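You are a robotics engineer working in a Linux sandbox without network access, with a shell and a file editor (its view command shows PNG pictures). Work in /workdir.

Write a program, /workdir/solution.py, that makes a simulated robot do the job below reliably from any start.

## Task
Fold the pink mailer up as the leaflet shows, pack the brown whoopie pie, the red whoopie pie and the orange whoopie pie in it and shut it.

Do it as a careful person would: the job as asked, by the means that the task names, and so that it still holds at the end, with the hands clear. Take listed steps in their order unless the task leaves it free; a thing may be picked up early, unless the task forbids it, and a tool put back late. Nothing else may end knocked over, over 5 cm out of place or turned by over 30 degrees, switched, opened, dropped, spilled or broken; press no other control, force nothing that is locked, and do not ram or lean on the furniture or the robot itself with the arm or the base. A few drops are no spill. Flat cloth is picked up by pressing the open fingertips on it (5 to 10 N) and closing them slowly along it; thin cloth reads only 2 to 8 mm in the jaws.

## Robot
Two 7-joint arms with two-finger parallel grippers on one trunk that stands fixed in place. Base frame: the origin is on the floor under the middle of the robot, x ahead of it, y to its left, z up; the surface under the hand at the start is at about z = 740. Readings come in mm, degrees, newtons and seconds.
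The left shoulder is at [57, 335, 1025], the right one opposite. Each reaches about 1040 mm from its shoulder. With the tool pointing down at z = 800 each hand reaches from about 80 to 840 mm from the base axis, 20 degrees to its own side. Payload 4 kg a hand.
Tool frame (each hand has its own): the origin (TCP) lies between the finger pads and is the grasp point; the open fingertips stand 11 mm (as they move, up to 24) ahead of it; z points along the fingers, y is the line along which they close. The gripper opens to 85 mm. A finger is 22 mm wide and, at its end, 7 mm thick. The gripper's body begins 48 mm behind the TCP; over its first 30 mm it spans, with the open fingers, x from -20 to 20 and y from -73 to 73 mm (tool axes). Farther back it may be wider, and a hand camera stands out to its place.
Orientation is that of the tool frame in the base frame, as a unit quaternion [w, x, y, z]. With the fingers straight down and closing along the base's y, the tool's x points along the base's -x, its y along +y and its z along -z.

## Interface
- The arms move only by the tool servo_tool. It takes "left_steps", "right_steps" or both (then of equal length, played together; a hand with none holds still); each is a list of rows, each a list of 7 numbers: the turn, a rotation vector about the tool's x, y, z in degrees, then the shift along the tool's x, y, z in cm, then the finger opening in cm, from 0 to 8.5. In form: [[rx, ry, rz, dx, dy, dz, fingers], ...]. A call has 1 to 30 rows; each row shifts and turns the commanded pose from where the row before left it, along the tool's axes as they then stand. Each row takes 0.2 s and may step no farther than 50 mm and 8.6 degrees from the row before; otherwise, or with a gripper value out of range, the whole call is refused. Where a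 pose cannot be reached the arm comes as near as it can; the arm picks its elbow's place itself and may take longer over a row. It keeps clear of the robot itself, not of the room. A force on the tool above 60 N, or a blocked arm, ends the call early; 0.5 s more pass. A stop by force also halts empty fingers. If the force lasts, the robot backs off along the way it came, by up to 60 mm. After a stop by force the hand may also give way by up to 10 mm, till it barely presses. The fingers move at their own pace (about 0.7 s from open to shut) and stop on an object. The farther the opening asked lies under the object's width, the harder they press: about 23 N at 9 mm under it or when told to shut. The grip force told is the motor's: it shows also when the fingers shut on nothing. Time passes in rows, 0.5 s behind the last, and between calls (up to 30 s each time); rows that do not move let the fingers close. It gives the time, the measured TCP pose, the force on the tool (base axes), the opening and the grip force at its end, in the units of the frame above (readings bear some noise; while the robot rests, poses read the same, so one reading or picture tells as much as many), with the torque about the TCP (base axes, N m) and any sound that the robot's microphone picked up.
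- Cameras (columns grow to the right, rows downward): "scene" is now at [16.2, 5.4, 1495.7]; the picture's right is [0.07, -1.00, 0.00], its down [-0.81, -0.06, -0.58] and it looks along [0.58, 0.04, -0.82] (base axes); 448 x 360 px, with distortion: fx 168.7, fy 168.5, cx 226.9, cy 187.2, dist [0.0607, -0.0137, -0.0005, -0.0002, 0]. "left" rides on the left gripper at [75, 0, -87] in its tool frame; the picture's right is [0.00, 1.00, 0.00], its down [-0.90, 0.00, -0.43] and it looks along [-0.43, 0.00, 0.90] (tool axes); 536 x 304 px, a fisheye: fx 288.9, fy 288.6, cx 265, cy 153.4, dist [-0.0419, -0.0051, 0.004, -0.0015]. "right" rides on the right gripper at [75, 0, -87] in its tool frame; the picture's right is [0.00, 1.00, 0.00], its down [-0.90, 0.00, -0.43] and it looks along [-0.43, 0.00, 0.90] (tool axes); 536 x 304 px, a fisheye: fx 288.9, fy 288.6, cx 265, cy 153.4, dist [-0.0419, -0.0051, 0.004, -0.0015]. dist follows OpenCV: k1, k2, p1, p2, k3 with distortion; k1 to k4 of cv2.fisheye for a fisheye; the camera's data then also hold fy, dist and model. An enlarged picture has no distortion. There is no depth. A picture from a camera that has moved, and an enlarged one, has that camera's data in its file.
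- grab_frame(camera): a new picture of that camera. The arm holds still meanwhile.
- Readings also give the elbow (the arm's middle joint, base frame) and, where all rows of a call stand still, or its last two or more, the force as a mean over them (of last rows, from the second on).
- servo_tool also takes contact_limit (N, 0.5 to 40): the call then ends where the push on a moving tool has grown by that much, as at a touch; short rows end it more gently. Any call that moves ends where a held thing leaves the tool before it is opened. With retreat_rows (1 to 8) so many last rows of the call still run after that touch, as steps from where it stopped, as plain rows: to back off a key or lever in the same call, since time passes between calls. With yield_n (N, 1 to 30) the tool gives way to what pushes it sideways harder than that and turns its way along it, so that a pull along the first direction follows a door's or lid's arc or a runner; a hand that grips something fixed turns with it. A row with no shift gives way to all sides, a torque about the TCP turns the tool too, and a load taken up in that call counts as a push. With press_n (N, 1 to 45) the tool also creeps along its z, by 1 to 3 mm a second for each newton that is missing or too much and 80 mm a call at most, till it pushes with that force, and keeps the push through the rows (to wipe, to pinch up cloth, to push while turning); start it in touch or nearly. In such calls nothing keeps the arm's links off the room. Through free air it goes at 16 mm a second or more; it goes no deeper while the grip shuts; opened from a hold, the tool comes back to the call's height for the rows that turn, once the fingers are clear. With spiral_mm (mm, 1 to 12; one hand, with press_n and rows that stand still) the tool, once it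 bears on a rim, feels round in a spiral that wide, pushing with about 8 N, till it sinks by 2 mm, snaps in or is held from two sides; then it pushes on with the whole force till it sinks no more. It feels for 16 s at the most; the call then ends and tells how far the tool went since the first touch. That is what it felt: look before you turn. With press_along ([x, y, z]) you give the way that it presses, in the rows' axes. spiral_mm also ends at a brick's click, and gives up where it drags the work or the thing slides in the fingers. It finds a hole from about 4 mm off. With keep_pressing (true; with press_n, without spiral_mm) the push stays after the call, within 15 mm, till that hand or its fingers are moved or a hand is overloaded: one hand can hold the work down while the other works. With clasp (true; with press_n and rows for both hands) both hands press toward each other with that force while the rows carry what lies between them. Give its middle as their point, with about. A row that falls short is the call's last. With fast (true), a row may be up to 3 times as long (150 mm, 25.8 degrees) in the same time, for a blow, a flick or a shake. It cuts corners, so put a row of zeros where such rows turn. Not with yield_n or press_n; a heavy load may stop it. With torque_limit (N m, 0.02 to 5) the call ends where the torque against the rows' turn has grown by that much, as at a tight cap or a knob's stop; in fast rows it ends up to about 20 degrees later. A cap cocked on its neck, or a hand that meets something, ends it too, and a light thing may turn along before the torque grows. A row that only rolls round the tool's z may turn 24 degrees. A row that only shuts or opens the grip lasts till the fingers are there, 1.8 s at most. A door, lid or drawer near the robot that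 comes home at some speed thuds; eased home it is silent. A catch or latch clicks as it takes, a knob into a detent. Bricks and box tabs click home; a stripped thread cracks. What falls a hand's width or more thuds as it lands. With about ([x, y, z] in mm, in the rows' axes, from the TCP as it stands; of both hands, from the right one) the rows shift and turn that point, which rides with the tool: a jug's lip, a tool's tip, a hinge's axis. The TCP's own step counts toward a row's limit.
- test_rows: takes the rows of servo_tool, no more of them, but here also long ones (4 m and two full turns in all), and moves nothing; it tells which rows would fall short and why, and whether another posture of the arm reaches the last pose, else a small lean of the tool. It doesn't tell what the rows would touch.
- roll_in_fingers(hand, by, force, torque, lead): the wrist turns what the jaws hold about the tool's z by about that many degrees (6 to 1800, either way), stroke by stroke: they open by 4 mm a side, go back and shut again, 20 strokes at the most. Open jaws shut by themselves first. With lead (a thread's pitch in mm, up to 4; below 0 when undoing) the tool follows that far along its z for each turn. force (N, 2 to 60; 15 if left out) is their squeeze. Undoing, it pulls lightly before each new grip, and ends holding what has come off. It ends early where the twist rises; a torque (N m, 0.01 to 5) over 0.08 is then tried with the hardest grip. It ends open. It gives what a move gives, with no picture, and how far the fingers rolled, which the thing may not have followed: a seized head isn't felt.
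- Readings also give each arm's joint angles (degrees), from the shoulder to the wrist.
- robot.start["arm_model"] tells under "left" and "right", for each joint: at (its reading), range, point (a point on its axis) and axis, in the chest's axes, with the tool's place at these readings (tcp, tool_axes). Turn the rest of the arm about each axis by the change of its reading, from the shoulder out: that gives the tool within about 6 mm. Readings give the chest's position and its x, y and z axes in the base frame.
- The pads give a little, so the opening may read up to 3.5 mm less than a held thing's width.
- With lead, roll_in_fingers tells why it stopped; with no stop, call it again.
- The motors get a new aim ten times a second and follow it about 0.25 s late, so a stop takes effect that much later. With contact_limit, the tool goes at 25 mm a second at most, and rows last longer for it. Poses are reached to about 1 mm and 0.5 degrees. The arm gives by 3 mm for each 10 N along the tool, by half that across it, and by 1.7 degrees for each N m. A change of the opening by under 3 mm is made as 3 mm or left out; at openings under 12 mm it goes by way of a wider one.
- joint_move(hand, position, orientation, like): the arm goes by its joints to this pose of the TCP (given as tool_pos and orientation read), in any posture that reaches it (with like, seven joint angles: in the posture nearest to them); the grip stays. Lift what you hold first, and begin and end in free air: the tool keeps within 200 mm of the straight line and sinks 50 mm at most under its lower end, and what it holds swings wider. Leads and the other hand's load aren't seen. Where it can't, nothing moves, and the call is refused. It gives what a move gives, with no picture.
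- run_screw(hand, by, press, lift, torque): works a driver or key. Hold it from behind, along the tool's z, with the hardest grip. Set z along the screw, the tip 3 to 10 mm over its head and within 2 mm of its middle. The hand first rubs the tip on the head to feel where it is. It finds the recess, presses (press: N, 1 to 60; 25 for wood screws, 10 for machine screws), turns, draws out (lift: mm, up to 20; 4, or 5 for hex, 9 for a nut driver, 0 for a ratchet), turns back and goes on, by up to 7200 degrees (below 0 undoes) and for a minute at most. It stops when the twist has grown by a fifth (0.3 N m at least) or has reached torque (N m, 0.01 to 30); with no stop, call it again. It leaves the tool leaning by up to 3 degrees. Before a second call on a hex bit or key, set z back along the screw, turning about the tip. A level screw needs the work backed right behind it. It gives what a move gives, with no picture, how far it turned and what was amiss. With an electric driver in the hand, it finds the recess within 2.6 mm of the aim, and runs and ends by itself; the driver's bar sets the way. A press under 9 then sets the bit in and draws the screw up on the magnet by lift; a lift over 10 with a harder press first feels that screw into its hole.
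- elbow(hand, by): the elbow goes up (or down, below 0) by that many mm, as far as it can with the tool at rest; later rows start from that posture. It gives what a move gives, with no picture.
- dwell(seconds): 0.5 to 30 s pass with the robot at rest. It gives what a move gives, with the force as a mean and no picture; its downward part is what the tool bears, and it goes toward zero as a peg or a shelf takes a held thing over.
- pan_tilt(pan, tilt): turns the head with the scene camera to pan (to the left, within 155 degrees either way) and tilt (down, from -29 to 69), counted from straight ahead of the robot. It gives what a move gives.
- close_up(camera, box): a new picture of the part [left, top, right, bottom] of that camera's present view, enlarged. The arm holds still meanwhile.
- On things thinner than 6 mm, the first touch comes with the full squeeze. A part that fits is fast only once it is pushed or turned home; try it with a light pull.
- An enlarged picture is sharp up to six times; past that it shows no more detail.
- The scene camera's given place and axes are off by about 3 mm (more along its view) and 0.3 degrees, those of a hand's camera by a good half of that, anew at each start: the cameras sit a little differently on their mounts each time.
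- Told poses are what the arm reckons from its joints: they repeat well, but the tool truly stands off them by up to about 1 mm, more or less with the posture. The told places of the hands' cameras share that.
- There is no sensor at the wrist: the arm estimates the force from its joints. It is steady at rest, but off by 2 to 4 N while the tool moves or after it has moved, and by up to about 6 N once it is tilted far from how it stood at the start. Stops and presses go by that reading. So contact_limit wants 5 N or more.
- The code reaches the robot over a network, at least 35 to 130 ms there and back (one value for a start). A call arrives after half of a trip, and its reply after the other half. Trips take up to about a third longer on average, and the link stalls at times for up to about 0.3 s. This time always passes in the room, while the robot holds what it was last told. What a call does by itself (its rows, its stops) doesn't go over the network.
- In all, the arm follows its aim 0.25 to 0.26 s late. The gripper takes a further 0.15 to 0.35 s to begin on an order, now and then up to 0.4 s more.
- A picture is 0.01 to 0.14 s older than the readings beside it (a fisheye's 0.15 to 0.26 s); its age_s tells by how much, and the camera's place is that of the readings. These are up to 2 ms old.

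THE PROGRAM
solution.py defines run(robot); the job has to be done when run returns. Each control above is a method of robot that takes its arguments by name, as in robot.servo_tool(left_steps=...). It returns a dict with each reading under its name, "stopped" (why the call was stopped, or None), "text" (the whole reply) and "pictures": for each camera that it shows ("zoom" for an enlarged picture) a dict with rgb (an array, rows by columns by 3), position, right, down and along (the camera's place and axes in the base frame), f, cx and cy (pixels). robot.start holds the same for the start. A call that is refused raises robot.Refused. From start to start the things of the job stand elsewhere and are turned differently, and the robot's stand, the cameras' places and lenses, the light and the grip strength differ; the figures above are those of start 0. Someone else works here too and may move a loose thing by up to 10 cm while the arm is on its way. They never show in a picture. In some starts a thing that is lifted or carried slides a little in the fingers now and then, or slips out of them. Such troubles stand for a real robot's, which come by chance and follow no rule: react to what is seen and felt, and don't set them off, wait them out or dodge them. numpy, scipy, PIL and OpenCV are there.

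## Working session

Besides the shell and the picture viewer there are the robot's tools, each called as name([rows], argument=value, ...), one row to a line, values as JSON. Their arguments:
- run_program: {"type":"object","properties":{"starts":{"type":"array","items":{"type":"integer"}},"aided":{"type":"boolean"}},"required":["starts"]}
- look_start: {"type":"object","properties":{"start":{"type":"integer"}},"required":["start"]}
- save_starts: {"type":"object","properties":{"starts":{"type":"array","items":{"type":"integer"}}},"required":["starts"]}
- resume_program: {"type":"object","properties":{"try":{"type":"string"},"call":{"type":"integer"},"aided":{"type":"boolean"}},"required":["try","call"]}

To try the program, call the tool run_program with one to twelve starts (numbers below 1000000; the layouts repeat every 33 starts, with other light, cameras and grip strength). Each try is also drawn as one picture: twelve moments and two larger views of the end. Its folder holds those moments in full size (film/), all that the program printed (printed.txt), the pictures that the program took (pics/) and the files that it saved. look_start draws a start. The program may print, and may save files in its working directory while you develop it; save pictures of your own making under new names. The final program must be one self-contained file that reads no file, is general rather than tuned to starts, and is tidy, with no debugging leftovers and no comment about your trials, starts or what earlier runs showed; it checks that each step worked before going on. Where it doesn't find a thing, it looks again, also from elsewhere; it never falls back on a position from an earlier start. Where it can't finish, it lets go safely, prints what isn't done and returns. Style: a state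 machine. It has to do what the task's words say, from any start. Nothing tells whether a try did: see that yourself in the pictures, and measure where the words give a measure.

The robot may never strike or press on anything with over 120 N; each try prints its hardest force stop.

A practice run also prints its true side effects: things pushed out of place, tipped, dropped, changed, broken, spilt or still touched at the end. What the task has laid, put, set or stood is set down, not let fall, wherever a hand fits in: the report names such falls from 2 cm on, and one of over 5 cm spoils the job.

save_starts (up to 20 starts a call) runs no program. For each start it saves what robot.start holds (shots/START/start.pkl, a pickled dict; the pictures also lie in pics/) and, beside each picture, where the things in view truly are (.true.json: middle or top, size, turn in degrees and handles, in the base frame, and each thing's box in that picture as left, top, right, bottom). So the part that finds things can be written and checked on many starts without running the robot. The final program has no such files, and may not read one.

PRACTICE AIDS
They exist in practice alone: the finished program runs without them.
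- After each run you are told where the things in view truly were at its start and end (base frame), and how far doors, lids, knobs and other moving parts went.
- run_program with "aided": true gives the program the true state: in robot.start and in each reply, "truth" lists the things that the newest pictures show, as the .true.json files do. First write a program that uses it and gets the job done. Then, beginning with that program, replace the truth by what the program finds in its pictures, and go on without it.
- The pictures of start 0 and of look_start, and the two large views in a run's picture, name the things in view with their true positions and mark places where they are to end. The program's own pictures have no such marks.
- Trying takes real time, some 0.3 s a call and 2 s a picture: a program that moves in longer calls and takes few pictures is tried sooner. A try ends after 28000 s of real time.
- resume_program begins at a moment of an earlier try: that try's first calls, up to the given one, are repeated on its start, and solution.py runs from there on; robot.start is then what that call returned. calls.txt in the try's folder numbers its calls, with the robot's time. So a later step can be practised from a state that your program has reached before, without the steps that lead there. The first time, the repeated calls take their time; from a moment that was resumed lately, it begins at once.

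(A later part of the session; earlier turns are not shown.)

```bash
cd /workdir; cat src/a_head.py src/b_model.py src/c_vision.py
```

```text
"""Fold the pink mailer, pack the three whoopie pies in it and shut it.

The program is a state machine (see STATES). In most states one hand holds the mailer, the cameras
measure it, the other hand folds a part of it, and the cameras check what came of that.

Units are mm, degrees, newtons and seconds. The mailer's frame has its origin on the table under the
middle of the floor panel, X to its right, Y toward the lid and Z up.
"""
from collections import Counter, namedtuple
from contextlib import suppress

import cv2
import numpy as np
from scipy.optimize import linear_sum_assignment
from scipy.spatial.transform import Rotation

LEFT, RIGHT = "left", "right"
HANDS = (LEFT, RIGHT)
SIDE = {LEFT: -1, RIGHT: 1}
OTHER = {LEFT: RIGHT, RIGHT: LEFT}
TABLE_HEIGHT = 740.0


class Trouble(Exception):
    """A step did not come out as it should. It may name an earlier state that can put this right."""

    def __init__(self, reason, back_to=None):
        super().__init__(reason)
        self.back_to = back_to


def vec(*values):
    return np.array(values, float)


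def sin(degrees):
    return np.sin(np.radians(degrees))


def cos(degrees):
    return np.cos(np.radians(degrees))


def unit(v):
    return v / (np.linalg.norm(v, axis=-1, keepdims=True) + 1e-12)


def wrap(degrees):
    return (degrees + 180) % 360 - 180


def rotation(vector):
    """Matrix of a rotation vector given in degrees."""
    return cv2.Rodrigues(np.radians(np.asarray(vector, float)))[0]


def turn_z(degrees):
    return rotation((0, 0, degrees))


EX, EY, EZ = np.eye(3)


# ---------------------------------------------------------------------------------------------------
# The mailer: flat panels joined by creases
# ---------------------------------------------------------------------------------------------------

HALF_CARD = 1.5


def arc_points(centre, radius, angles):
    return [(centre[0] + radius * cos(a), centre[1] + radius * sin(a)) for a in angles]


def die_line():
    """Each panel's parent and outline in the flat blank. The crease runs from the last point to the first."""
    flap = [(87.5, 209)] + arc_points((67.5, 240.7), 20, range(0, 91, 30))
    notch = arc_points((0, -109.5), 11, range(0, 181, 30))
    panels = {
        "floor": (None, [(-103.3, -51.5), (103.3, -51.5), (103.3, 51.5), (-103.3, 51.5)]),
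        "front": ("floor", [(100, -51.5), (100, -109.5), *notch, (-100, -109.5), (-100, -51.5)]),
        "back": ("floor", [(100, 51.5), (100, 109.7), (-100, 109.7), (-100, 51.5)]),
        "lid": ("back", [(92.5, 109.7), (92.5, 209), (-92.5, 209), (-92.5, 109.7)]),
        "flap": ("lid", flap + [(-x, y) for x, y in flap[::-1]]),
    }
    ear = [(100, 55), (147.5, 55), (147.5, 91.5), (121, 106.3), (100, 107.7)]
    for hand in HANDS:
        halves = {
            "outer": ("floor", [(103.3, -53), (161.3, -53), (161.3, 53), (103.3, 53)]),
            "top": (hand + " outer", [(161.3, -49), (168, -49), (168, 49), (161.3, 49)]),
            "inner": (hand + " top", [(168, -49), (224.7, -46), (224.7, -9), (227, -9), (227, 9), (224.7, 9),
                                      (224.7, 46), (168, 49)]),
            "front ear": ("front", [(x, -y) for x, y in ear]),
            "back ear": ("back", ear),
            "wing": ("lid", [(92, 112), (106, 116), (118, 124), (130, 137), (141, 156), (141, 185), (92, 203)]),
        }
        for name, (parent, outline) in halves.items():
            panels[hand + " " + name] = (parent, [(SIDE[hand] * x, y) for x, y in outline])
    return {name: (parent, np.array(outline, float)) for name, (parent, outline) in panels.items()}


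class Pattern:
    """The blank's panels, with points along their cut edges and creases."""

    CORNER = vec(-240, -120)
    SPACING = 6.0

    def __init__(self):
        panels = die_line()
        self.names = list(panels)
        self.parent = [parent and self.names.index(parent) for parent, _ in panels.values()]
        self.outline = [outline for _, outline in panels.values()]
        self.masks = np.zeros((len(panels), 400, 480), np.uint8)
        self.pivot, self.axis = [], []
        for mask, outline in zip(self.masks, self.outline):
            cv2.fillPoly(mask, [np.round((outline - self.CORNER) * 8).astype(np.int32)], 1, shift=3)
            axis = unit(vec(*(outline[0] - outline[-1]), 0))
            away = vec(*(outline.mean(0) - outline[0]), 0)
            self.pivot.append(vec(*outline[0], HALF_CARD))
            self.axis.append(axis * np.sign(np.cross(axis, away)[2]))
        rows = [row for k in range(len(panels)) for row in self.border(k)]
        self.panel, self.point, self.outward, self.creased = (np.array(column) for column in zip(*rows))
        self.along = np.cross(EZ, self.outward)

    def border(self, k):
        """Points round panel k, leaving out those on the creases of the panels that hang on it."""
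        outline = self.outline[k]
        sense = np.sign(cv2.contourArea(outline.astype(np.float32), oriented=True))
        children = [j for j, parent in enumerate(self.parent) if parent == k]
        for i, (a, b) in enumerate(zip(outline, np.roll(outline, -1, 0))):
            outward = sense * np.cross(unit(vec(*(b - a), 0)), EZ)
            creased = k > 0 and i == len(outline) - 1
            count = int(np.linalg.norm(b - a) / self.SPACING + 0.3)
            for share in (np.arange(count) + 0.5) / max(count, 1):
                point = vec(*(a + share * (b - a)), HALF_CARD)
                if not any(self.covers(j, point + reach * outward) for j in children for reach in (1, 3)):
                    yield k, point, outward, creased

    def covers(self, k, points):
        cell = np.clip(np.round(points[..., :2] - self.CORNER), 0, (479, 399)).astype(int)
        return self.masks[k][cell[..., 1], cell[..., 0]] > 0


PATTERN = Pattern()


def side_folds(hand, outer):
    """The three creases of a side as they stand while its outer wall goes through this angle."""
    stages = {"outer": (0, 16, 51, 62, 90), "top": (0, 9, 36, 50, 90), "inner": (0, 8, 2, 55, 90)}
    return {f"{hand} {part}": float(np.interp(outer, stages["outer"], angles)) for part, angles in stages.items()}


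class Mailer:
    """Where the mailer stands and how far each crease is folded."""

    def __init__(self, x, y, yaw, z, folds=None):
        self.x, self.y, self.yaw, self.z = x, y, yaw, z
        self.folds = dict.fromkeys(PATTERN.names[1:], 0.0) if folds is None else dict(folds)

    def moved(self, x, y, yaw):
        return Mailer(x, y, yaw, self.z, self.folds)

    def changed(self, steps):
        """A copy with steps added to x, y, yaw or folds."""
        copy = self.moved(self.x + steps.get("x", 0), self.y + steps.get("y", 0), self.yaw + steps.get("yaw", 0))
        for name in steps.keys() & copy.folds.keys():
            copy.folds[name] += steps[name]
        return copy

    def folded(self, crease, angle):
        """A copy with a crease at this angle. The rest of a side follows its outer wall."""
        copy = self.moved(self.x, self.y, self.yaw)
        copy.folds[crease] = angle
        if crease.endswith("outer"):
            copy.folds.update(side_folds(crease.split()[0], angle))
        return copy

    def shifted(self, x, y):
        """A copy moved along its own axes."""
        return self.moved(*self.world((x, y, 0))[:2], self.yaw)

    @property
    def origin(self):
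        return vec(self.x, self.y, self.z)

    @property
    def axes(self):
        return turn_z(self.yaw)

    def world(self, points):
        return self.origin + np.asarray(points, float) @ self.axes.T

    def local(self, points):
        return (np.asarray(points, float) - self.origin) @ self.axes

    def frames(self):
        """Rotations and shifts that take each panel from the flat blank to the base frame."""
        turns, shifts = [self.axes], [self.origin]
        for k, name in enumerate(PATTERN.names[1:], 1):
            fold, pivot, parent = rotation(PATTERN.axis[k] * self.folds[name]), PATTERN.pivot[k], PATTERN.parent[k]
            turns.append(turns[parent] @ fold)
            shifts.append(turns[parent] @ (pivot - fold @ pivot) + shifts[parent])
        return np.array(turns), np.array(shifts)

    def place(self, panels, points):
        """Base-frame places of points of the flat blank."""
        turns, shifts = self.frames()
        return np.einsum("nij,nj->ni", turns[panels], points) + shifts[panels]

    def first_hit(self, eye, targets, skip=None):
        """Distance from the eye to the first panel on the way through each target."""
        rays = unit(targets - eye)
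        nearest = np.full(len(rays), np.inf)
        for k, (turn, shift) in enumerate(zip(*self.frames())):
            start, ways = (eye - shift) @ turn, rays @ turn
            reach = (HALF_CARD - start[2]) / (ways[:, 2] + 1e-9)
            hit = (reach > 0) & PATTERN.covers(k, start + reach[:, None] * ways)
            if skip is not None:
                hit &= skip != k
            nearest = np.where(hit, np.minimum(nearest, reach), nearest)
        return nearest


# ---------------------------------------------------------------------------------------------------
# Pictures, and fitting the mailer to them
# ---------------------------------------------------------------------------------------------------

PINK = 0.22  # (red + blue) / 2 over green, less one, of the card once the table is made grey


def table_colour(rgb):
    """The commonest bright, nearly grey colour of a picture."""
    pixels = cv2.blur(rgb.astype(np.float32), (5, 5))[::2, ::2].reshape(-1, 3) + 1
    tint = np.log(pixels[:, (0, 2)] / pixels[:, 1:2])
    usable = (pixels[:, 1] > 0.6 * np.percentile(pixels[:, 1], 95)) & (np.abs(tint).max(1) < 0.25)
    if usable.sum() < 100:
        return vec(180, 180, 180)
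    pixels, tint = pixels[usable], tint[usable]
    counts, reds, blues = np.histogram2d(*tint.T, bins=50, range=[(-0.25, 0.25)] * 2)
    i, j = np.unravel_index(cv2.GaussianBlur(counts, (0, 0), 1.2).argmax(), counts.shape)
    return np.median(pixels[np.abs(tint - (reds[i], blues[j])).max(1) < 0.04], axis=0)


class Camera:
    """What is learnt of a camera: its colour cast and how it sits on its mount."""

    def __init__(self, name):
        self.name = name
        self.grey = None
        self.error = np.zeros(6)  # shift (mm) and turn (degrees) in the camera's own axes
        self.doubt = vec(3, 3, 5, 0.3, 0.3, 0.3) * (1 if name == "scene" else 0.6)


class View:
    """One picture with its camera's place."""

    def __init__(self, picture, camera):
        if camera.grey is None:
            camera.grey = table_colour(picture["rgb"])
        self.camera, self.picture = camera, picture
        self.rgb = (picture["rgb"] / camera.grey).astype(np.float32)
        self.size = vec(*self.rgb.shape[1::-1])
        self.focal = vec(picture["f"], picture.get("fy", picture["f"]))
        self.centre = vec(picture["cx"], picture["cy"]) - 0.5
        self.told_axes = np.column_stack([picture[key] for key in ("right", "down", "along")])
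        smooth = cv2.GaussianBlur(self.rgb, (0, 0), 0.7)
        self.magenta = (smooth[..., 0] + smooth[..., 2]) / 2 - smooth[..., 1]
        self.green = smooth[..., 1] + 0.04
        self.pinkness = self.magenta / self.green / PINK

    @property
    def eye(self):
        return self.picture["position"] + self.told_axes @ self.camera.error[:3]

    @property
    def axes(self):
        return self.told_axes @ rotation(self.camera.error[3:])

    def distort(self, q):
        """Picture coordinates, over the focal length, of directions in the camera's axes."""
        model, k = self.picture.get("model"), self.picture.get("dist")
        if model == "fisheye":
            radius = np.linalg.norm(q[..., :2], axis=-1, keepdims=True) + 1e-9
            angle = np.minimum(np.arctan2(radius, q[..., 2:]), 1.5)
            return q[..., :2] / radius * angle * np.polyval([*k[::-1], 1], angle ** 2)
        flat = q[..., :2] / np.maximum(q[..., 2:], 1e-3)
        if model != "radial":
            return flat
        a, b = flat[..., 0], flat[..., 1]
        square = np.minimum(a * a + b * b, 4)
        gain = np.polyval([k[4], k[1], k[0], 1], square)
        return np.stack([a * gain + 2 * k[2] * a * b + k[3] * (square + 2 * a * a),
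                         b * gain + k[2] * (square + 2 * b * b) + 2 * k[3] * a * b], -1)

    def project(self, points):
        return self.distort((points - self.eye) @ self.axes) * self.focal + self.centre

    def shows(self, pixels, margin=3):
        return ((pixels > margin) & (pixels < self.size - 1 - margin)).all(-1)

    @staticmethod
    def sample(layer, pixels):
        flat = pixels.reshape(-1, 2).astype(np.float32)
        padded = np.zeros((-(-max(len(flat), 1) // 1024) * 1024, 2), np.float32)
        padded[:len(flat)] = np.clip(flat, -1e4, 1e4)
        values = cv2.remap(layer, padded.reshape(-1, 1024, 2), None, cv2.INTER_LINEAR)
        return values.reshape(-1, *layer.shape[2:])[:len(flat)].reshape(pixels.shape[:-1] + layer.shape[2:])


class Edges:
    """The points of the mailer at which a view should show pink on one side only."""

    def __init__(self, view, mailer):
        panel, creased = PATTERN.panel, PATTERN.creased
        turns, eye = mailer.frames()[0][panel], view.eye
        middle = mailer.place(panel, PATTERN.point)
        outward, along = (np.einsum("nij,nj->ni", turns, v) for v in (PATTERN.outward, PATTERN.along))
        sight, normal = unit(eye - middle), turns[:, :, 2]
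        across = unit(np.cross(along, sight))
        across *= np.sign((across * outward).sum(1))[:, None]
        facing = (normal * sight).sum(1)
        offset = HALF_CARD * np.where(creased[:, None], across, np.sign(facing)[:, None] * normal)
        place = middle + offset
        distance = np.linalg.norm(place - eye, axis=1)
        pixel = view.project(place)
        band = ~creased & ((outward * sight).sum(1) > 0.55)  # the corrugated cut edge is turned to the camera
        clear = np.isinf(mailer.first_hit(eye, place + 2 * across))
        clear &= np.isinf(mailer.first_hit(eye, place + 4 * across))
        valid = view.shows(pixel) & (np.abs(facing) > 0.15) & (band | clear)
        for shift in (-3, 2.5):
            valid &= mailer.first_hit(eye, place + shift * across, panel) > distance - 3
        self.view, self.panel = view, panel[valid]
        self.point = (PATTERN.point + np.einsum("nij,ni->nj", turns, offset))[valid]
        self.pixel = pixel[valid]
        self.tangent = view.project((place + along)[valid]) - self.pixel
        step = view.project((place + across)[valid]) - self.pixel
        normal = unit(self.tangent[:, ::-1] * (1, -1))
        scale = (normal * step).sum(1)
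        self.normal, self.scale = normal * np.sign(scale)[:, None], np.abs(scale)  # scale: pixels per mm

    def measure(self, reach):
        """Look up to reach mm to either side of each point for the end of the pink."""
        view = self.view
        pitch = np.maximum(0.5, self.scale / 3)[:, None]
        half = int(np.ceil(reach * (self.scale[:, None] / pitch).max(initial=1))) + 4
        shifts = np.arange(-half, half + 1) * pitch
        pixels = self.pixel[:, None] + shifts[..., None] * self.normal[:, None]
        lanes = pixels + vec(-2, -1, 0, 1, 2)[:, None, None, None] * self.tangent[:, None]
        magenta, green = (view.sample(layer, lanes).mean(0) for layer in (view.magenta, view.green))
        inside, outside = magenta[:, :-8], np.minimum(magenta[:, 8:], magenta[:, 7:-1])
        fall = magenta[:, 3:-5] - magenta[:, 5:-3]
        gap = shifts[:, 4:-4] / self.scale[:, None]
        good = (inside > 0.45 * PINK * green[:, :-8]) & (outside < 0.5 * inside) & (fall > 0.2 * inside)
        good &= (np.abs(gap) < reach) & view.shows(pixels[:, :-8], 0) & view.shows(pixels[:, 8:], 0)
        good &= (fall >= np.roll(fall, 1, 1)) & (fall > np.roll(fall, -1, 1))
        best = np.where(good, np.abs(gap), np.inf).argmin(1)
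        rows = np.arange(len(best))
        before, peak, after = (fall[rows, np.clip(best + k, 0, fall.shape[1] - 1)] for k in (-1, 0, 1))
        fine = np.clip(0.5 * (before - after) / np.minimum(before - 2 * peak + after, -1e-6), -1, 1)
        self.found = good[rows, best]
        self.seen = self.pixel + (shifts[rows, best + 4] + fine * pitch[:, 0])[:, None] * self.normal
        return self

    def misses(self, mailer):
        """How far outside the model's edges the seen edges lie, in mm."""
        pixel = self.view.project(mailer.place(self.panel, self.point))
        return (((self.seen - pixel) * self.normal).sum(1) / self.scale)[self.found]

    def noise(self):
        return np.hypot(0.45, 0.3 / self.scale[self.found])


def fit(views, mailer, doubts, reaches=(9, 5, 3, 2), cameras=()):
    """Adjust the mailer's figures named in doubts, and the cameras' mounts, till its edges match the views."""
    names = list(doubts)
    prior = np.concatenate([[doubts[name] for name in names], *(camera.doubt for camera in cameras)])
    state = np.concatenate([np.zeros(len(names)), *(camera.error for camera in cameras)])

    def apply(values):
        for k, camera in enumerate(cameras):
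            camera.error = values[len(names) + 6 * k:][:6].copy()
        return mailer.changed(dict(zip(names, values)))

    def misses(values):
        model = apply(values)
        return np.concatenate([e.misses(model) for e in edges])

    for reach in reaches:
        model = apply(state)
        edges = [Edges(view, model).measure(reach) for view in views]
        noise = np.concatenate([e.noise() for e in edges])
        miss = misses(state)
        slopes = np.column_stack([(miss - misses(state + 0.05 * step)) / 0.05 for step in np.eye(len(state))])
        step = np.zeros(len(state))
        for width in np.geomspace(reach, 0.25 * reach, 6):
            weight = 0.25 / noise ** 2 / (1 + ((miss - slopes @ step) / np.maximum(width, 1.5 * noise)) ** 2) ** 2
            information = slopes.T @ (slopes * weight[:, None]) + np.diag(prior ** -2.0)
            step = np.linalg.solve(information, slopes.T @ (weight * miss) - state / prior ** 2)
        state = state + step
    return apply(state)


def agreement(views, mailer, reach=1.8):
    """How many edge points are seen where the model has them, and how many are in view."""
    edges = [Edges(view, mailer).measure(reach) for view in views]
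    return sum(int(e.found.sum()) for e in edges), sum(len(e.found) for e in edges)


def likeliest_fold(views, mailer, crease):
    """The mailer itself, or one with this crease at another angle that the views bear out clearly better."""
    def merit(model):
        found, shown = agreement(views, model, 3)
        return 2 * found - shown

    angles = range(-42 if crease.endswith(("ear", "lid")) else 0, 97, 4)
    best = max((mailer.folded(crease, angle) for angle in angles), key=merit)
    return best if merit(best) > merit(mailer) + 20 else mailer


def search(view, mailer, span, turn):
    """The place, within span mm and turn degrees of the mailer's, where its shape best covers the pink."""
    pink = cv2.GaussianBlur(np.clip(2 * view.pinkness - 1, -1, 1).astype(np.float32), (0, 0), 1.0)
    pink[view.green < 0.2] *= 0.3
    pink = np.pad(pink[1:-1, 1:-1], 1)
    best = mailer
    for pitch, notch in ((12, 6), (4, 2)):
        frames = best.frames()[0][PATTERN.panel]
        border = best.place(PATTERN.panel, PATTERN.point)
        outward = np.einsum("nij,nj->ni", frames, PATTERN.outward)
        inner, outer = border - 1.2 * pitch * outward, border + 1.2 * pitch * outward
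        free = np.isinf(best.first_hit(view.eye, outer))
        inner, outer = (best.local(points[free][::2]) for points in (inner, outer))
        steps = np.arange(-(span // pitch), span // pitch + 1) * pitch
        shifts = np.stack(np.meshgrid(steps, steps, 0), -1).reshape(-1, 1, 3)
        top, centre = -np.inf, best
        for yaw in centre.yaw + np.arange(-(turn // notch), turn // notch + 1) * notch:
            turned = centre.moved(centre.x, centre.y, yaw)
            inside, outside = (view.sample(pink, view.project(turned.world(points) + shifts))
                               for points in (inner, outer))
            scores = (np.minimum(inside, -outside) + 0.5 * (inside - outside)).mean(1)
            if scores.max() > top:
                top, best = scores.max(), turned.moved(*(turned.origin + shifts[scores.argmax(), 0])[:2], yaw)
        span, turn = 12, 6
    return best
```

```bash
cd /workdir; cat dev/x7.py; cat /tmp/p.py 2>/dev/null; cat dev/t_look.py; cat dev/resume.py; cat dev/harness.py; grep -n "wing" runs/083_start110/log.txt | head -40
```

```text
S=50; RAD=((0,60),(34,42))
def fold_wing(self, hand, elevation, pinch):
    r=self.arms.robot
    side = SIDE[hand]
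    along, inward = slope(elevation)
    back, camera_side = side * EX * sin(60) + along * cos(60), along * sin(60) - side * EX * cos(60)
    def at(x, depth, opening):
        point = LID_HINGE + side * x * EX + S * along + (depth - 0.5 - opening / 2) * inward - 11 * camera_side
        return self.aimed(hand, point, back, camera_side, opening)
    def on_wing(angle):
        radius = np.interp(angle, *RAD)
        return at(92 + radius * cos(angle) + 1.5 * sin(angle), radius * sin(angle) - 1.5 * cos(angle) - 6.5, np.interp(angle, (50, 90), (0, 44)))
    def tell(tag):
        r.grab_frame(camera=hand); t=r.truth()
        log(tag,'e %.1f lid %.1f back %.1f wing %.1f'%(180-t.folds['back']-t.folds['lid'],t.folds['lid'],t.folds['back'],t.folds[hand+' wing']),'F',self.arms.force(hand),'box',self.mailer.local(t.origin)[:2],'%.1f'%wrap(t.yaw-self.mailer.yaw))
    self.arms.travel({hand: [raised(at(168, -35, 0), 30)]})
    self.arms.move({hand: [at(92+RAD[1][0], -30, 0)]}, step=20); tell('elev %.1f'%elevation)
    for a in (0,10,20,30,45,62,76,90):
        self.arms.move({hand: [on_wing(a)]}, step=5); tell(a)
    raise Finished()
Work.fold_wing=fold_wing
S=47; RAD=((0,30,60),(44,41,42))
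import sys; exec(open('/workdir/dev/vis.py').read())
def load_look(path):
    D=pickle.load(open(path,'rb')); V=[]
    for name,pic,grey,err in D['views']:
        c=Camera(name); c.grey,c.error=grey,err; V.append(View(pic,c))
    return V,Mailer(**D['before']),Mailer(**D['after']),D
if __name__=='__main__':
    ims=[]
    for n in sys.argv[2:]:
        V,b,a,D=load_look('runs/%s/look_%s.pkl'%(sys.argv[1],n))
        ims+=[overlay(v,a,1) for v in V[-3:]]
    save(ims,3)
# resume.py TRYDIRPREFIX STATE [LAST] [extra.py] -> builds solution.py for resume; prints try and call
import sys,glob,base64,zlib,subprocess
d=glob.glob('/workdir/runs/'+sys.argv[1]+'*')[0]; f=sorted(glob.glob(d+'/state_*'+sys.argv[2]+'*.pkl'))[0]
open('/tmp/blob.py','w').write('BLOB=%r\nLAST=%r\n'%(base64.b64encode(zlib.compress(open(f,'rb').read())).decode(),sys.argv[3] if len(sys.argv)>3 else None))
subprocess.run(['/workdir/dev/build.sh','/tmp/blob.py',*sys.argv[4:]]); print(d.split('/')[-1],f.split('/')[-1])


# ---- dev harness ----
import builtins, traceback, pickle, json
np.set_printoptions(precision=1,suppress=True,linewidth=200)
_log=open('log.txt','w'); _j=open('joints.txt','w'); _c=open('calls.pkl','wb')
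def log(*a):
    _log.write(' '.join(str(x) for x in a)+'\n'); _log.flush()
def print(*a): log('PRINT',*a); builtins.print(*a)
TN={'front wall':'front','back wall':'back','lid':'lid','tuck flap':'flap'}
for _h in HANDS: TN.update({_h+' outer wall':_h+' outer',_h+' wall top':_h+' top',_h+' inner wall':_h+' inner',_h+' front ear':_h+' front ear',_h+' back ear':_h+' back ear',_h+' lid wing':_h+' wing'})
def short(n): return ''.join(w[0] for w in n.split()).capitalize() if ' ' in n else n
class Spy:
    def __init__(s,robot):
        s.r=robot; s.start=robot.start; s.Refused=robot.Refused; s.n=0; s.T={}; s.seen=[]; s.t=0; s.take(robot.start)
    def take(s,r):
        s.t=r.get('t',s.t)
        if r.get('pictures'):
            s.seen=[]
            for t in r.get('truth') or []:
                k=t['name'].replace('pink mailer','').strip() or 'box'; k=TN.get(k,k); s.T[k]=t; s.seen.append(k)
        return r
    def __getattr__(s,name):
        def call(**k):
            r=s.take(getattr(s.r,name)(**k)); s.n+=1
            if 'left_joint angles' in r: _j.write('%d %s %s\n'%(s.n,name,' '.join('%.0f'%v for h in HANDS for v in r[h+'_joint angles']))); _j.flush()
            if 'left_joint angles' in r: pickle.dump((s.n,name,k,{h:(r[h+'_joint angles'],r[h+'_tool_pos'],r[h+'_orientation'],r[h+'_contact_force'],r[h+'_width']) for h in HANDS},r['stopped'],r['text'][:300]),_c); _c.flush()
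            extra=[l for l in r.get('text','').split('\n') if l.startswith(('heard','stopped')) or 'reach' in l]
            if extra and not ('contact_limit' in k and r['stopped']): log('   call',s.n,name,extra)
            return r
        return call
    def truth(s):
        if 'box' not in s.T: return None
        t=s.T['box']; ys=[]
        for k in ('front','back','left outer','right outer'):
            if k in s.seen:
                a=s.T[k]['axis']; ys.append((np.degrees(np.arctan2(a[1],a[0]))-t['yaw']+45)%90-45)
        return Mailer(*t['centre'][:2],t['yaw']+(np.clip(np.mean(ys),-.5,.5) if ys else 0),740,{k:s.T[k]['now'] if k in s.T else 0 for k in PATTERN.names[1:]})
def save_state(r,J,name):
    o=J.eyes.overview
    d=dict(name=name,n=r.n,mailer=J.mailer and vars(J.mailer),cams={k:(c.grey,c.error) for k,c in J.eyes.cameras.items()},over=o and {k:v for k,v in o.picture.items() if k!='rgb'},
        table=J.table and {**vars(J.table),'distances':J.table.distances.astype(np.float16)},aim=J.arms.aim,shoulder=J.arms.shoulder,extra={k:v for k,v in vars(J).items() if k not in('arms','eyes','mailer','table') and not callable(v)})
    pickle.dump(d,open('state_%03d_%s.pkl'%(r.n,name.replace(' ','_').replace("'",'')),'wb'))
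def load_state(r,blob):
    import base64,zlib
    d=pickle.loads(zlib.decompress(base64.b64decode(blob))); r.n=d['n']
    if 'left_tool_pos' not in r.start: r.start=r.dwell(seconds=0.5)
    r.start={**r.start,'arm_model':{h:{'point':np.zeros((2,3))} for h in HANDS},'pictures':{h:{'rgb':np.zeros((20,20,3),np.uint8)} for h in HANDS}}
    J=Job(r); J.arms.shoulder=d['shoulder']; J.arms.aim=d['aim']; J.mailer=Mailer(**d['mailer']); vars(J).update(d['extra'])
    for k,(g,e) in d['cams'].items(): J.eyes.cameras[k].grey=g; J.eyes.cameras[k].error=e
    J.eyes.overview=View({**d['over'],'rgb':np.zeros((360,448,3),np.uint8)},Camera('scene'))
    J.table=Table.__new__(Table); vars(J.table).update(d['table']); J.table.distances=J.table.distances.astype(np.float32)
    return J,d['name']
def traced(r,J):
    views=[]; seen=set()
    for nm in ('from_hand','from_head'):
        def mk(f):
            def g(*a): v=f(*a); views.append(v); seen.update(r.seen); return v
            return g
        setattr(J.eyes,nm,mk(getattr(J.eyes,nm)))
    def mk(name):
        f=getattr(J,name)
        def g(*a,**k):
            before=J.mailer and J.mailer.changed({}); views.clear(); seen.clear(); out=None
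            try: out=f(*a,**k)
            finally:
                if name in ('look','calibrate'):
                    t=r.truth(); m=J.mailer
                    if t: fs=' '.join('%s %.0f/%s'%(short(k),v,'%.0f'%t.folds[k] if k in seen else '?') for k,v in m.folds.items() if k in a or (k in seen and abs(v-t.folds[k])>4))
                    else: fs=' '.join('%s %.0f'%(short(k),v) for k,v in m.folds.items() if k in a)
                    log('  ',r.n,'t%.0f'%r.t,name,'%.0f %.0f %.1f'%(m.x,m.y,m.yaw),'mv %.0f'%(out or 0),'err %.1f %.1f %.1f'%(m.x-t.x,m.y-t.y,wrap(m.yaw-t.yaw)) if t else '',fs)
                    pickle.dump(dict(views=[(v.camera.name,v.picture,v.camera.grey,v.camera.error) for v in views],before=vars(before),after=vars(m),truth=t and vars(t),seen=set(seen),args=a),open('look_%03d.pkl'%r.n,'wb'))
                elif name in('home_in_on_pie','spot_pie') and out is not None and a[0]+' whoopie pie' in r.T: log('  ',r.n,name,a[0],out,'err',out-r.T[a[0]+' whoopie pie']['centre']-vec(0,0,19.5))
                elif name=='packed_pies': log('  ',r.n,name,out,'truth',[J.mailer.local(t['centre'])[:2] for k,t in r.T.items() if k.endswith('whoopie pie') and abs(J.mailer.local(t['centre'])[0])<120])
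                else: log('  ',r.n,'t%.0f'%r.t,name,[x if isinstance(x,str) else round(float(x)) for x in a if isinstance(x,(str,int,float))],'' if out is None else np.round(out*1,1),'w %.1f grip %.1f'%(J.arms.opening(LEFT),J.arms.reading['left_grip_force']) if name=='lift_pie' else '')
            return out
        setattr(J,name,g)
    for n in TRACE:
        if hasattr(J,n): mk(n)
TRACE=['lift_pie','look','calibrate','slide_blank','home_in_on_pie','packed_pies','push_left','withdraw']
BLOB=None; LAST=None
_run,_enter,_Job=run,enter,Job
class Finished(BaseException): pass
def run(robot):
    global Job,enter
    r=Spy(robot)
    J,first=load_state(r,BLOB) if BLOB else (Job(r),None)
    traced(r,J); Job=lambda robot:J; pending=[first]
    def enter(job,state,disturbed):
        name=[k for k,v in STATES.items() if v is state][0]
        if pending[0] and name!=pending[0]: return
        pending[0]=None
        log(r.n,'t%.0f'%r.t,'==',name); save_state(r,J,name); HOOK(name,J,r)
        _enter(job,state,disturbed)
        if LAST and LAST in name: raise Finished()
    try: _run(r)
    except Finished: pass
    except Exception: log(traceback.format_exc()[-900:]); builtins.print('CRASH')
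def HOOK(name,J,r): pass
77:378 t621 == turn the left wing in
80:398 t658 == turn the right wing in
```

```bash
cd /workdir; cat src/e_arms.py src/f_eyes.py
```

```text
# ---------------------------------------------------------------------------------------------------
# The arms
#
# A pose is [x, y, z of the fingertips' middle, lean toward x, lean toward y, heading, opening]. The
# lean is the way the hand's body stands off the vertical; the heading is where its camera sits.
# ---------------------------------------------------------------------------------------------------

LOWEST_HEADING = {LEFT: -215, RIGHT: -200}  # from here the wrist can turn once round
WRIST_LENGTH = 309.5
SHORTEST_ARM, LONGEST_ARM = 262.0, 724.0  # from the shoulder to the wrist
SHOULDER_ROOM = 155.0  # how far a wrist keeps from the other arm's shoulder
MOST_ROWS = 30
ELBOW_OUT = [-89, 24, -94, 109, 24, 74, 77]


def tip_offset(opening):
    """How far the fingertips stand ahead of the TCP."""
    return np.sqrt(57.5 ** 2 - (opening / 2 - 5.7) ** 2) - 33.2


def swing(lean):
    return rotation((-lean[1], lean[0], 0))


def tool_frame(pose):
    axes = swing(pose[3:5]) @ turn_z(pose[5]) @ np.diag([1.0, -1.0, -1.0])
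    return pose[:3] - axes[:, 2] * tip_offset(pose[6]), axes


def wrist(pose):
    position, axes = tool_frame(pose)
    return position - WRIST_LENGTH * axes[:, 2]


def usable_heading(hand, heading):
    return (heading - LOWEST_HEADING[hand]) % 360 + LOWEST_HEADING[hand]


def pose_of(hand, tip, back, camera_side, opening):
    """The pose whose body lies along back from the fingertips, with the tool's x toward camera_side."""
    lean = unit(back[:2]) * np.degrees(np.arctan2(np.hypot(*back[:2]), back[2]))
    side = swing(lean).T @ camera_side
    return vec(*tip, *lean, usable_heading(hand, np.degrees(np.arctan2(side[1], side[0]))), opening)


def raised(pose, height, opening=None):
    return vec(*pose[:2], pose[2] + height, *pose[3:6], pose[6] if opening is None else opening)


class Arms:
    """Moves the hands along ways of poses and keeps the latest readings."""

    def __init__(self, robot):
        self.robot = robot
        self.reading = robot.start
        self.heard = ""
        chest, axes = vec(*robot.start["chest position"]), np.array(robot.start["chest axes"])
        self.shoulder = {hand: chest + robot.start["arm_model"][hand]["point"][1] @ axes for hand in HANDS}
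        self.aim = {}
        for hand in HANDS:
            self.adopt(hand)

    def take(self, reply):
        self.reading = reply
        self.heard += " ".join(line for line in reply["text"].splitlines() if line.startswith("heard"))
        return reply

    def axes(self, hand):
        w, x, y, z = self.reading[hand + "_orientation"]
        return Rotation.from_quat([x, y, z, w]).as_matrix()

    def opening(self, hand):
        return self.reading[hand + "_width"]

    def tip(self, hand):
        return self.reading[hand + "_tool_pos"] + self.axes(hand)[:, 2] * tip_offset(self.opening(hand))

    def force(self, hand):
        return vec(*self.reading[hand + "_contact_force"])

    def grips(self, hand):
        return self.reading[hand + "_grip_force"] > 0.6

    def adopt(self, hand):
        """Take the measured pose as the one from which the next rows count."""
        last = self.aim.get(hand)
        opening = min(self.opening(hand), 85) if last is None else last[6]
        axes = self.axes(hand)
        tip = self.reading[hand + "_tool_pos"] + axes[:, 2] * tip_offset(opening)
        pose = pose_of(hand, tip, -axes[:, 2], axes[:, 0], opening)
        if last is not None:
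            pose[5] = last[5] + wrap(pose[5] - last[5])
        self.aim[hand] = pose

    def stretch(self, hand, pose):
        return np.linalg.norm(wrist(pose) - self.shoulder[hand])

    def within_reach(self, hand, pose):
        """The pose, swung about the fingertips as far as the arm's length and the other shoulder ask for."""
        for _ in range(35):
            stretch, axes = self.stretch(hand, pose), tool_frame(pose)[1]
            if np.linalg.norm((wrist(pose) - self.shoulder[OTHER[hand]])[:2]) < SHOULDER_ROOM:
                pivot = SIDE[hand] * unit(np.cross(EY, -axes[:, 2]))
            elif not SHORTEST_ARM <= stretch <= LONGEST_ARM:
                pivot = unit(np.cross(self.shoulder[hand] - pose[:3], axes[:, 2])) * np.sign(stretch - LONGEST_ARM)
            else:
                break
            axes = rotation(pivot) @ axes
            swung = pose_of(hand, pose[:3], -axes[:, 2], axes[:, 0], pose[6])
            swung[5] = pose[5] + wrap(swung[5] - pose[5])
            pose = swung
        return pose

    def subdivide(self, ways, step, turn):
        """The poses of all rows; the hands reach the points of their ways together."""
        poses = {hand: [self.aim[hand]] for hand in ways}
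        for k in range(max(len(way) for way in ways.values())):
            legs = {hand: (poses[hand][-1], way[min(k, len(way) - 1)]) for hand, way in ways.items()}
            needs = [1]
            for start, end in legs.values():
                change = end - start
                needs += [np.linalg.norm(change[:3]) / step, (np.hypot(*change[3:5]) + abs(change[5])) / turn,
                          np.linalg.norm(tool_frame(end)[0] - tool_frame(start)[0]) / max(step, 45)]
            count = int(np.ceil(max(needs) - 1e-6))
            for hand, (start, end) in legs.items():
                poses[hand] += list(np.linspace(start, end, count + 1)[1:])
        return {hand: way[1:] for hand, way in poses.items()}

    def rows(self, hand, poses):
        rows = []
        position, axes = tool_frame(self.aim[hand])
        for pose in poses:
            next_position, next_axes = tool_frame(pose)
            turn = Rotation.from_matrix(axes.T @ next_axes).as_rotvec(degrees=True)
            rows.append([float(v) for v in (*turn, *(axes.T @ (next_position - position) / 10), pose[6] / 10)])
            position, axes = next_position, next_axes
        return rows

    def move(self, ways, step=45, turn=8, carrying=False, **options):
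        """Follow the ways, at most step mm and turn degrees a row. Tells whether the move ended early."""
        poses = self.subdivide({hand: [self.within_reach(hand, pose) for pose in way] for hand, way in ways.items()},
                               step, turn)
        while any(poses.values()):
            steps = {hand + "_steps": self.rows(hand, way[:MOST_ROWS]) for hand, way in poses.items()}
            reply = self.take(self.robot.servo_tool(**steps, **options))
            for hand, way in poses.items():
                self.aim[hand] = way[:MOST_ROWS][-1]
            short = "out of reach" in reply["text"]
            if short or reply["stopped"] or "press_n" in options:
                for hand in poses:
                    self.adopt(hand)
            if short:
                raise Trouble("a pose is out of reach")
            done = MOST_ROWS
            if reply["stopped"]:
                if "left the tool" not in reply["text"]:
                    if "contact_limit" in options:
                        return True
                    raise Trouble("a hand met something: " + reply["stopped"])
                if carrying and not any(map(self.grips, poses)):
                    return True
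                done = int(reply["text"].partition("stopped in row ")[2].split()[0].strip(":"))
            poses = {hand: way[done:] for hand, way in poses.items()}
            if reply["stopped"] and any(poses.values()):
                poses = self.subdivide(poses, step, turn)
        return False

    def travel(self, ways, **options):
        """A move that ends in free air, where the measured pose is the commanded one."""
        ended_early = self.move(ways, **options)
        for hand in ways:
            self.adopt(hand)
        return ended_early

    def touch(self, hand, pose):
        """Go slowly toward the pose till the hand meets something. Returns the fingertips' place, or None."""
        return self.tip(hand) if self.move({hand: [pose]}, step=4, contact_limit=6) else None

    def press_down(self, hand, force):
        """Bear down, and keep doing so till the hand is moved again."""
        down = [float(v) for v in self.axes(hand).T @ -EZ]
        self.move({hand: [self.aim[hand]] * 6}, press_n=force, keep_pressing=True, press_along=down)

    def wait(self, seconds):
        self.take(self.robot.dwell(seconds=seconds))

    def change_posture(self, hand, pose):
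        """Go to the pose by the joints, ending with the elbow up and outward."""
        position, axes = tool_frame(pose)
        x, y, z, w = Rotation.from_matrix(axes).as_quat()
        self.take(self.robot.joint_move(hand=hand, position=[float(v) for v in position],
                                        orientation=[float(v) for v in (w, x, y, z)], like=ELBOW_OUT))
        self.aim[hand][5] = pose[5]
        self.adopt(hand)


class Eyes:
    """Takes pictures with the three cameras."""

    def __init__(self, robot):
        self.robot = robot
        self.cameras = {name: Camera(name) for name in ("scene", *HANDS)}
        for hand in HANDS:
            self.cameras[hand].grey = table_colour(robot.start["pictures"][hand]["rgb"])
        self.overview = None

    def turn_head(self, pan, tilt):
        self.robot.pan_tilt(pan=pan, tilt=tilt)
        self.overview = View(self.robot.grab_frame(camera="scene")["pictures"]["scene"], Camera("scene"))

    def from_hand(self, hand):
        return View(self.robot.grab_frame(camera=hand)["pictures"][hand], self.cameras[hand])

    def from_head(self, points):
        """The head camera's picture, enlarged till the points just fit in."""
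        pixels = np.clip(self.overview.project(np.asarray(points, float)), 0, self.overview.size - 1)
        box = [int(v) for v in (*pixels.min(0), *pixels.max(0) + 1)]
        return View(self.robot.close_up(camera="scene", box=box)["pictures"]["zoom"], self.cameras["scene"])

    def on_mailer(self, mailer, border=25):
        points = mailer.place(PATTERN.panel, PATTERN.point)
        return self.from_head(np.vstack([points + (dx, dy, 0) for dx in (-border, border) for dy in (-border, border)]))
```

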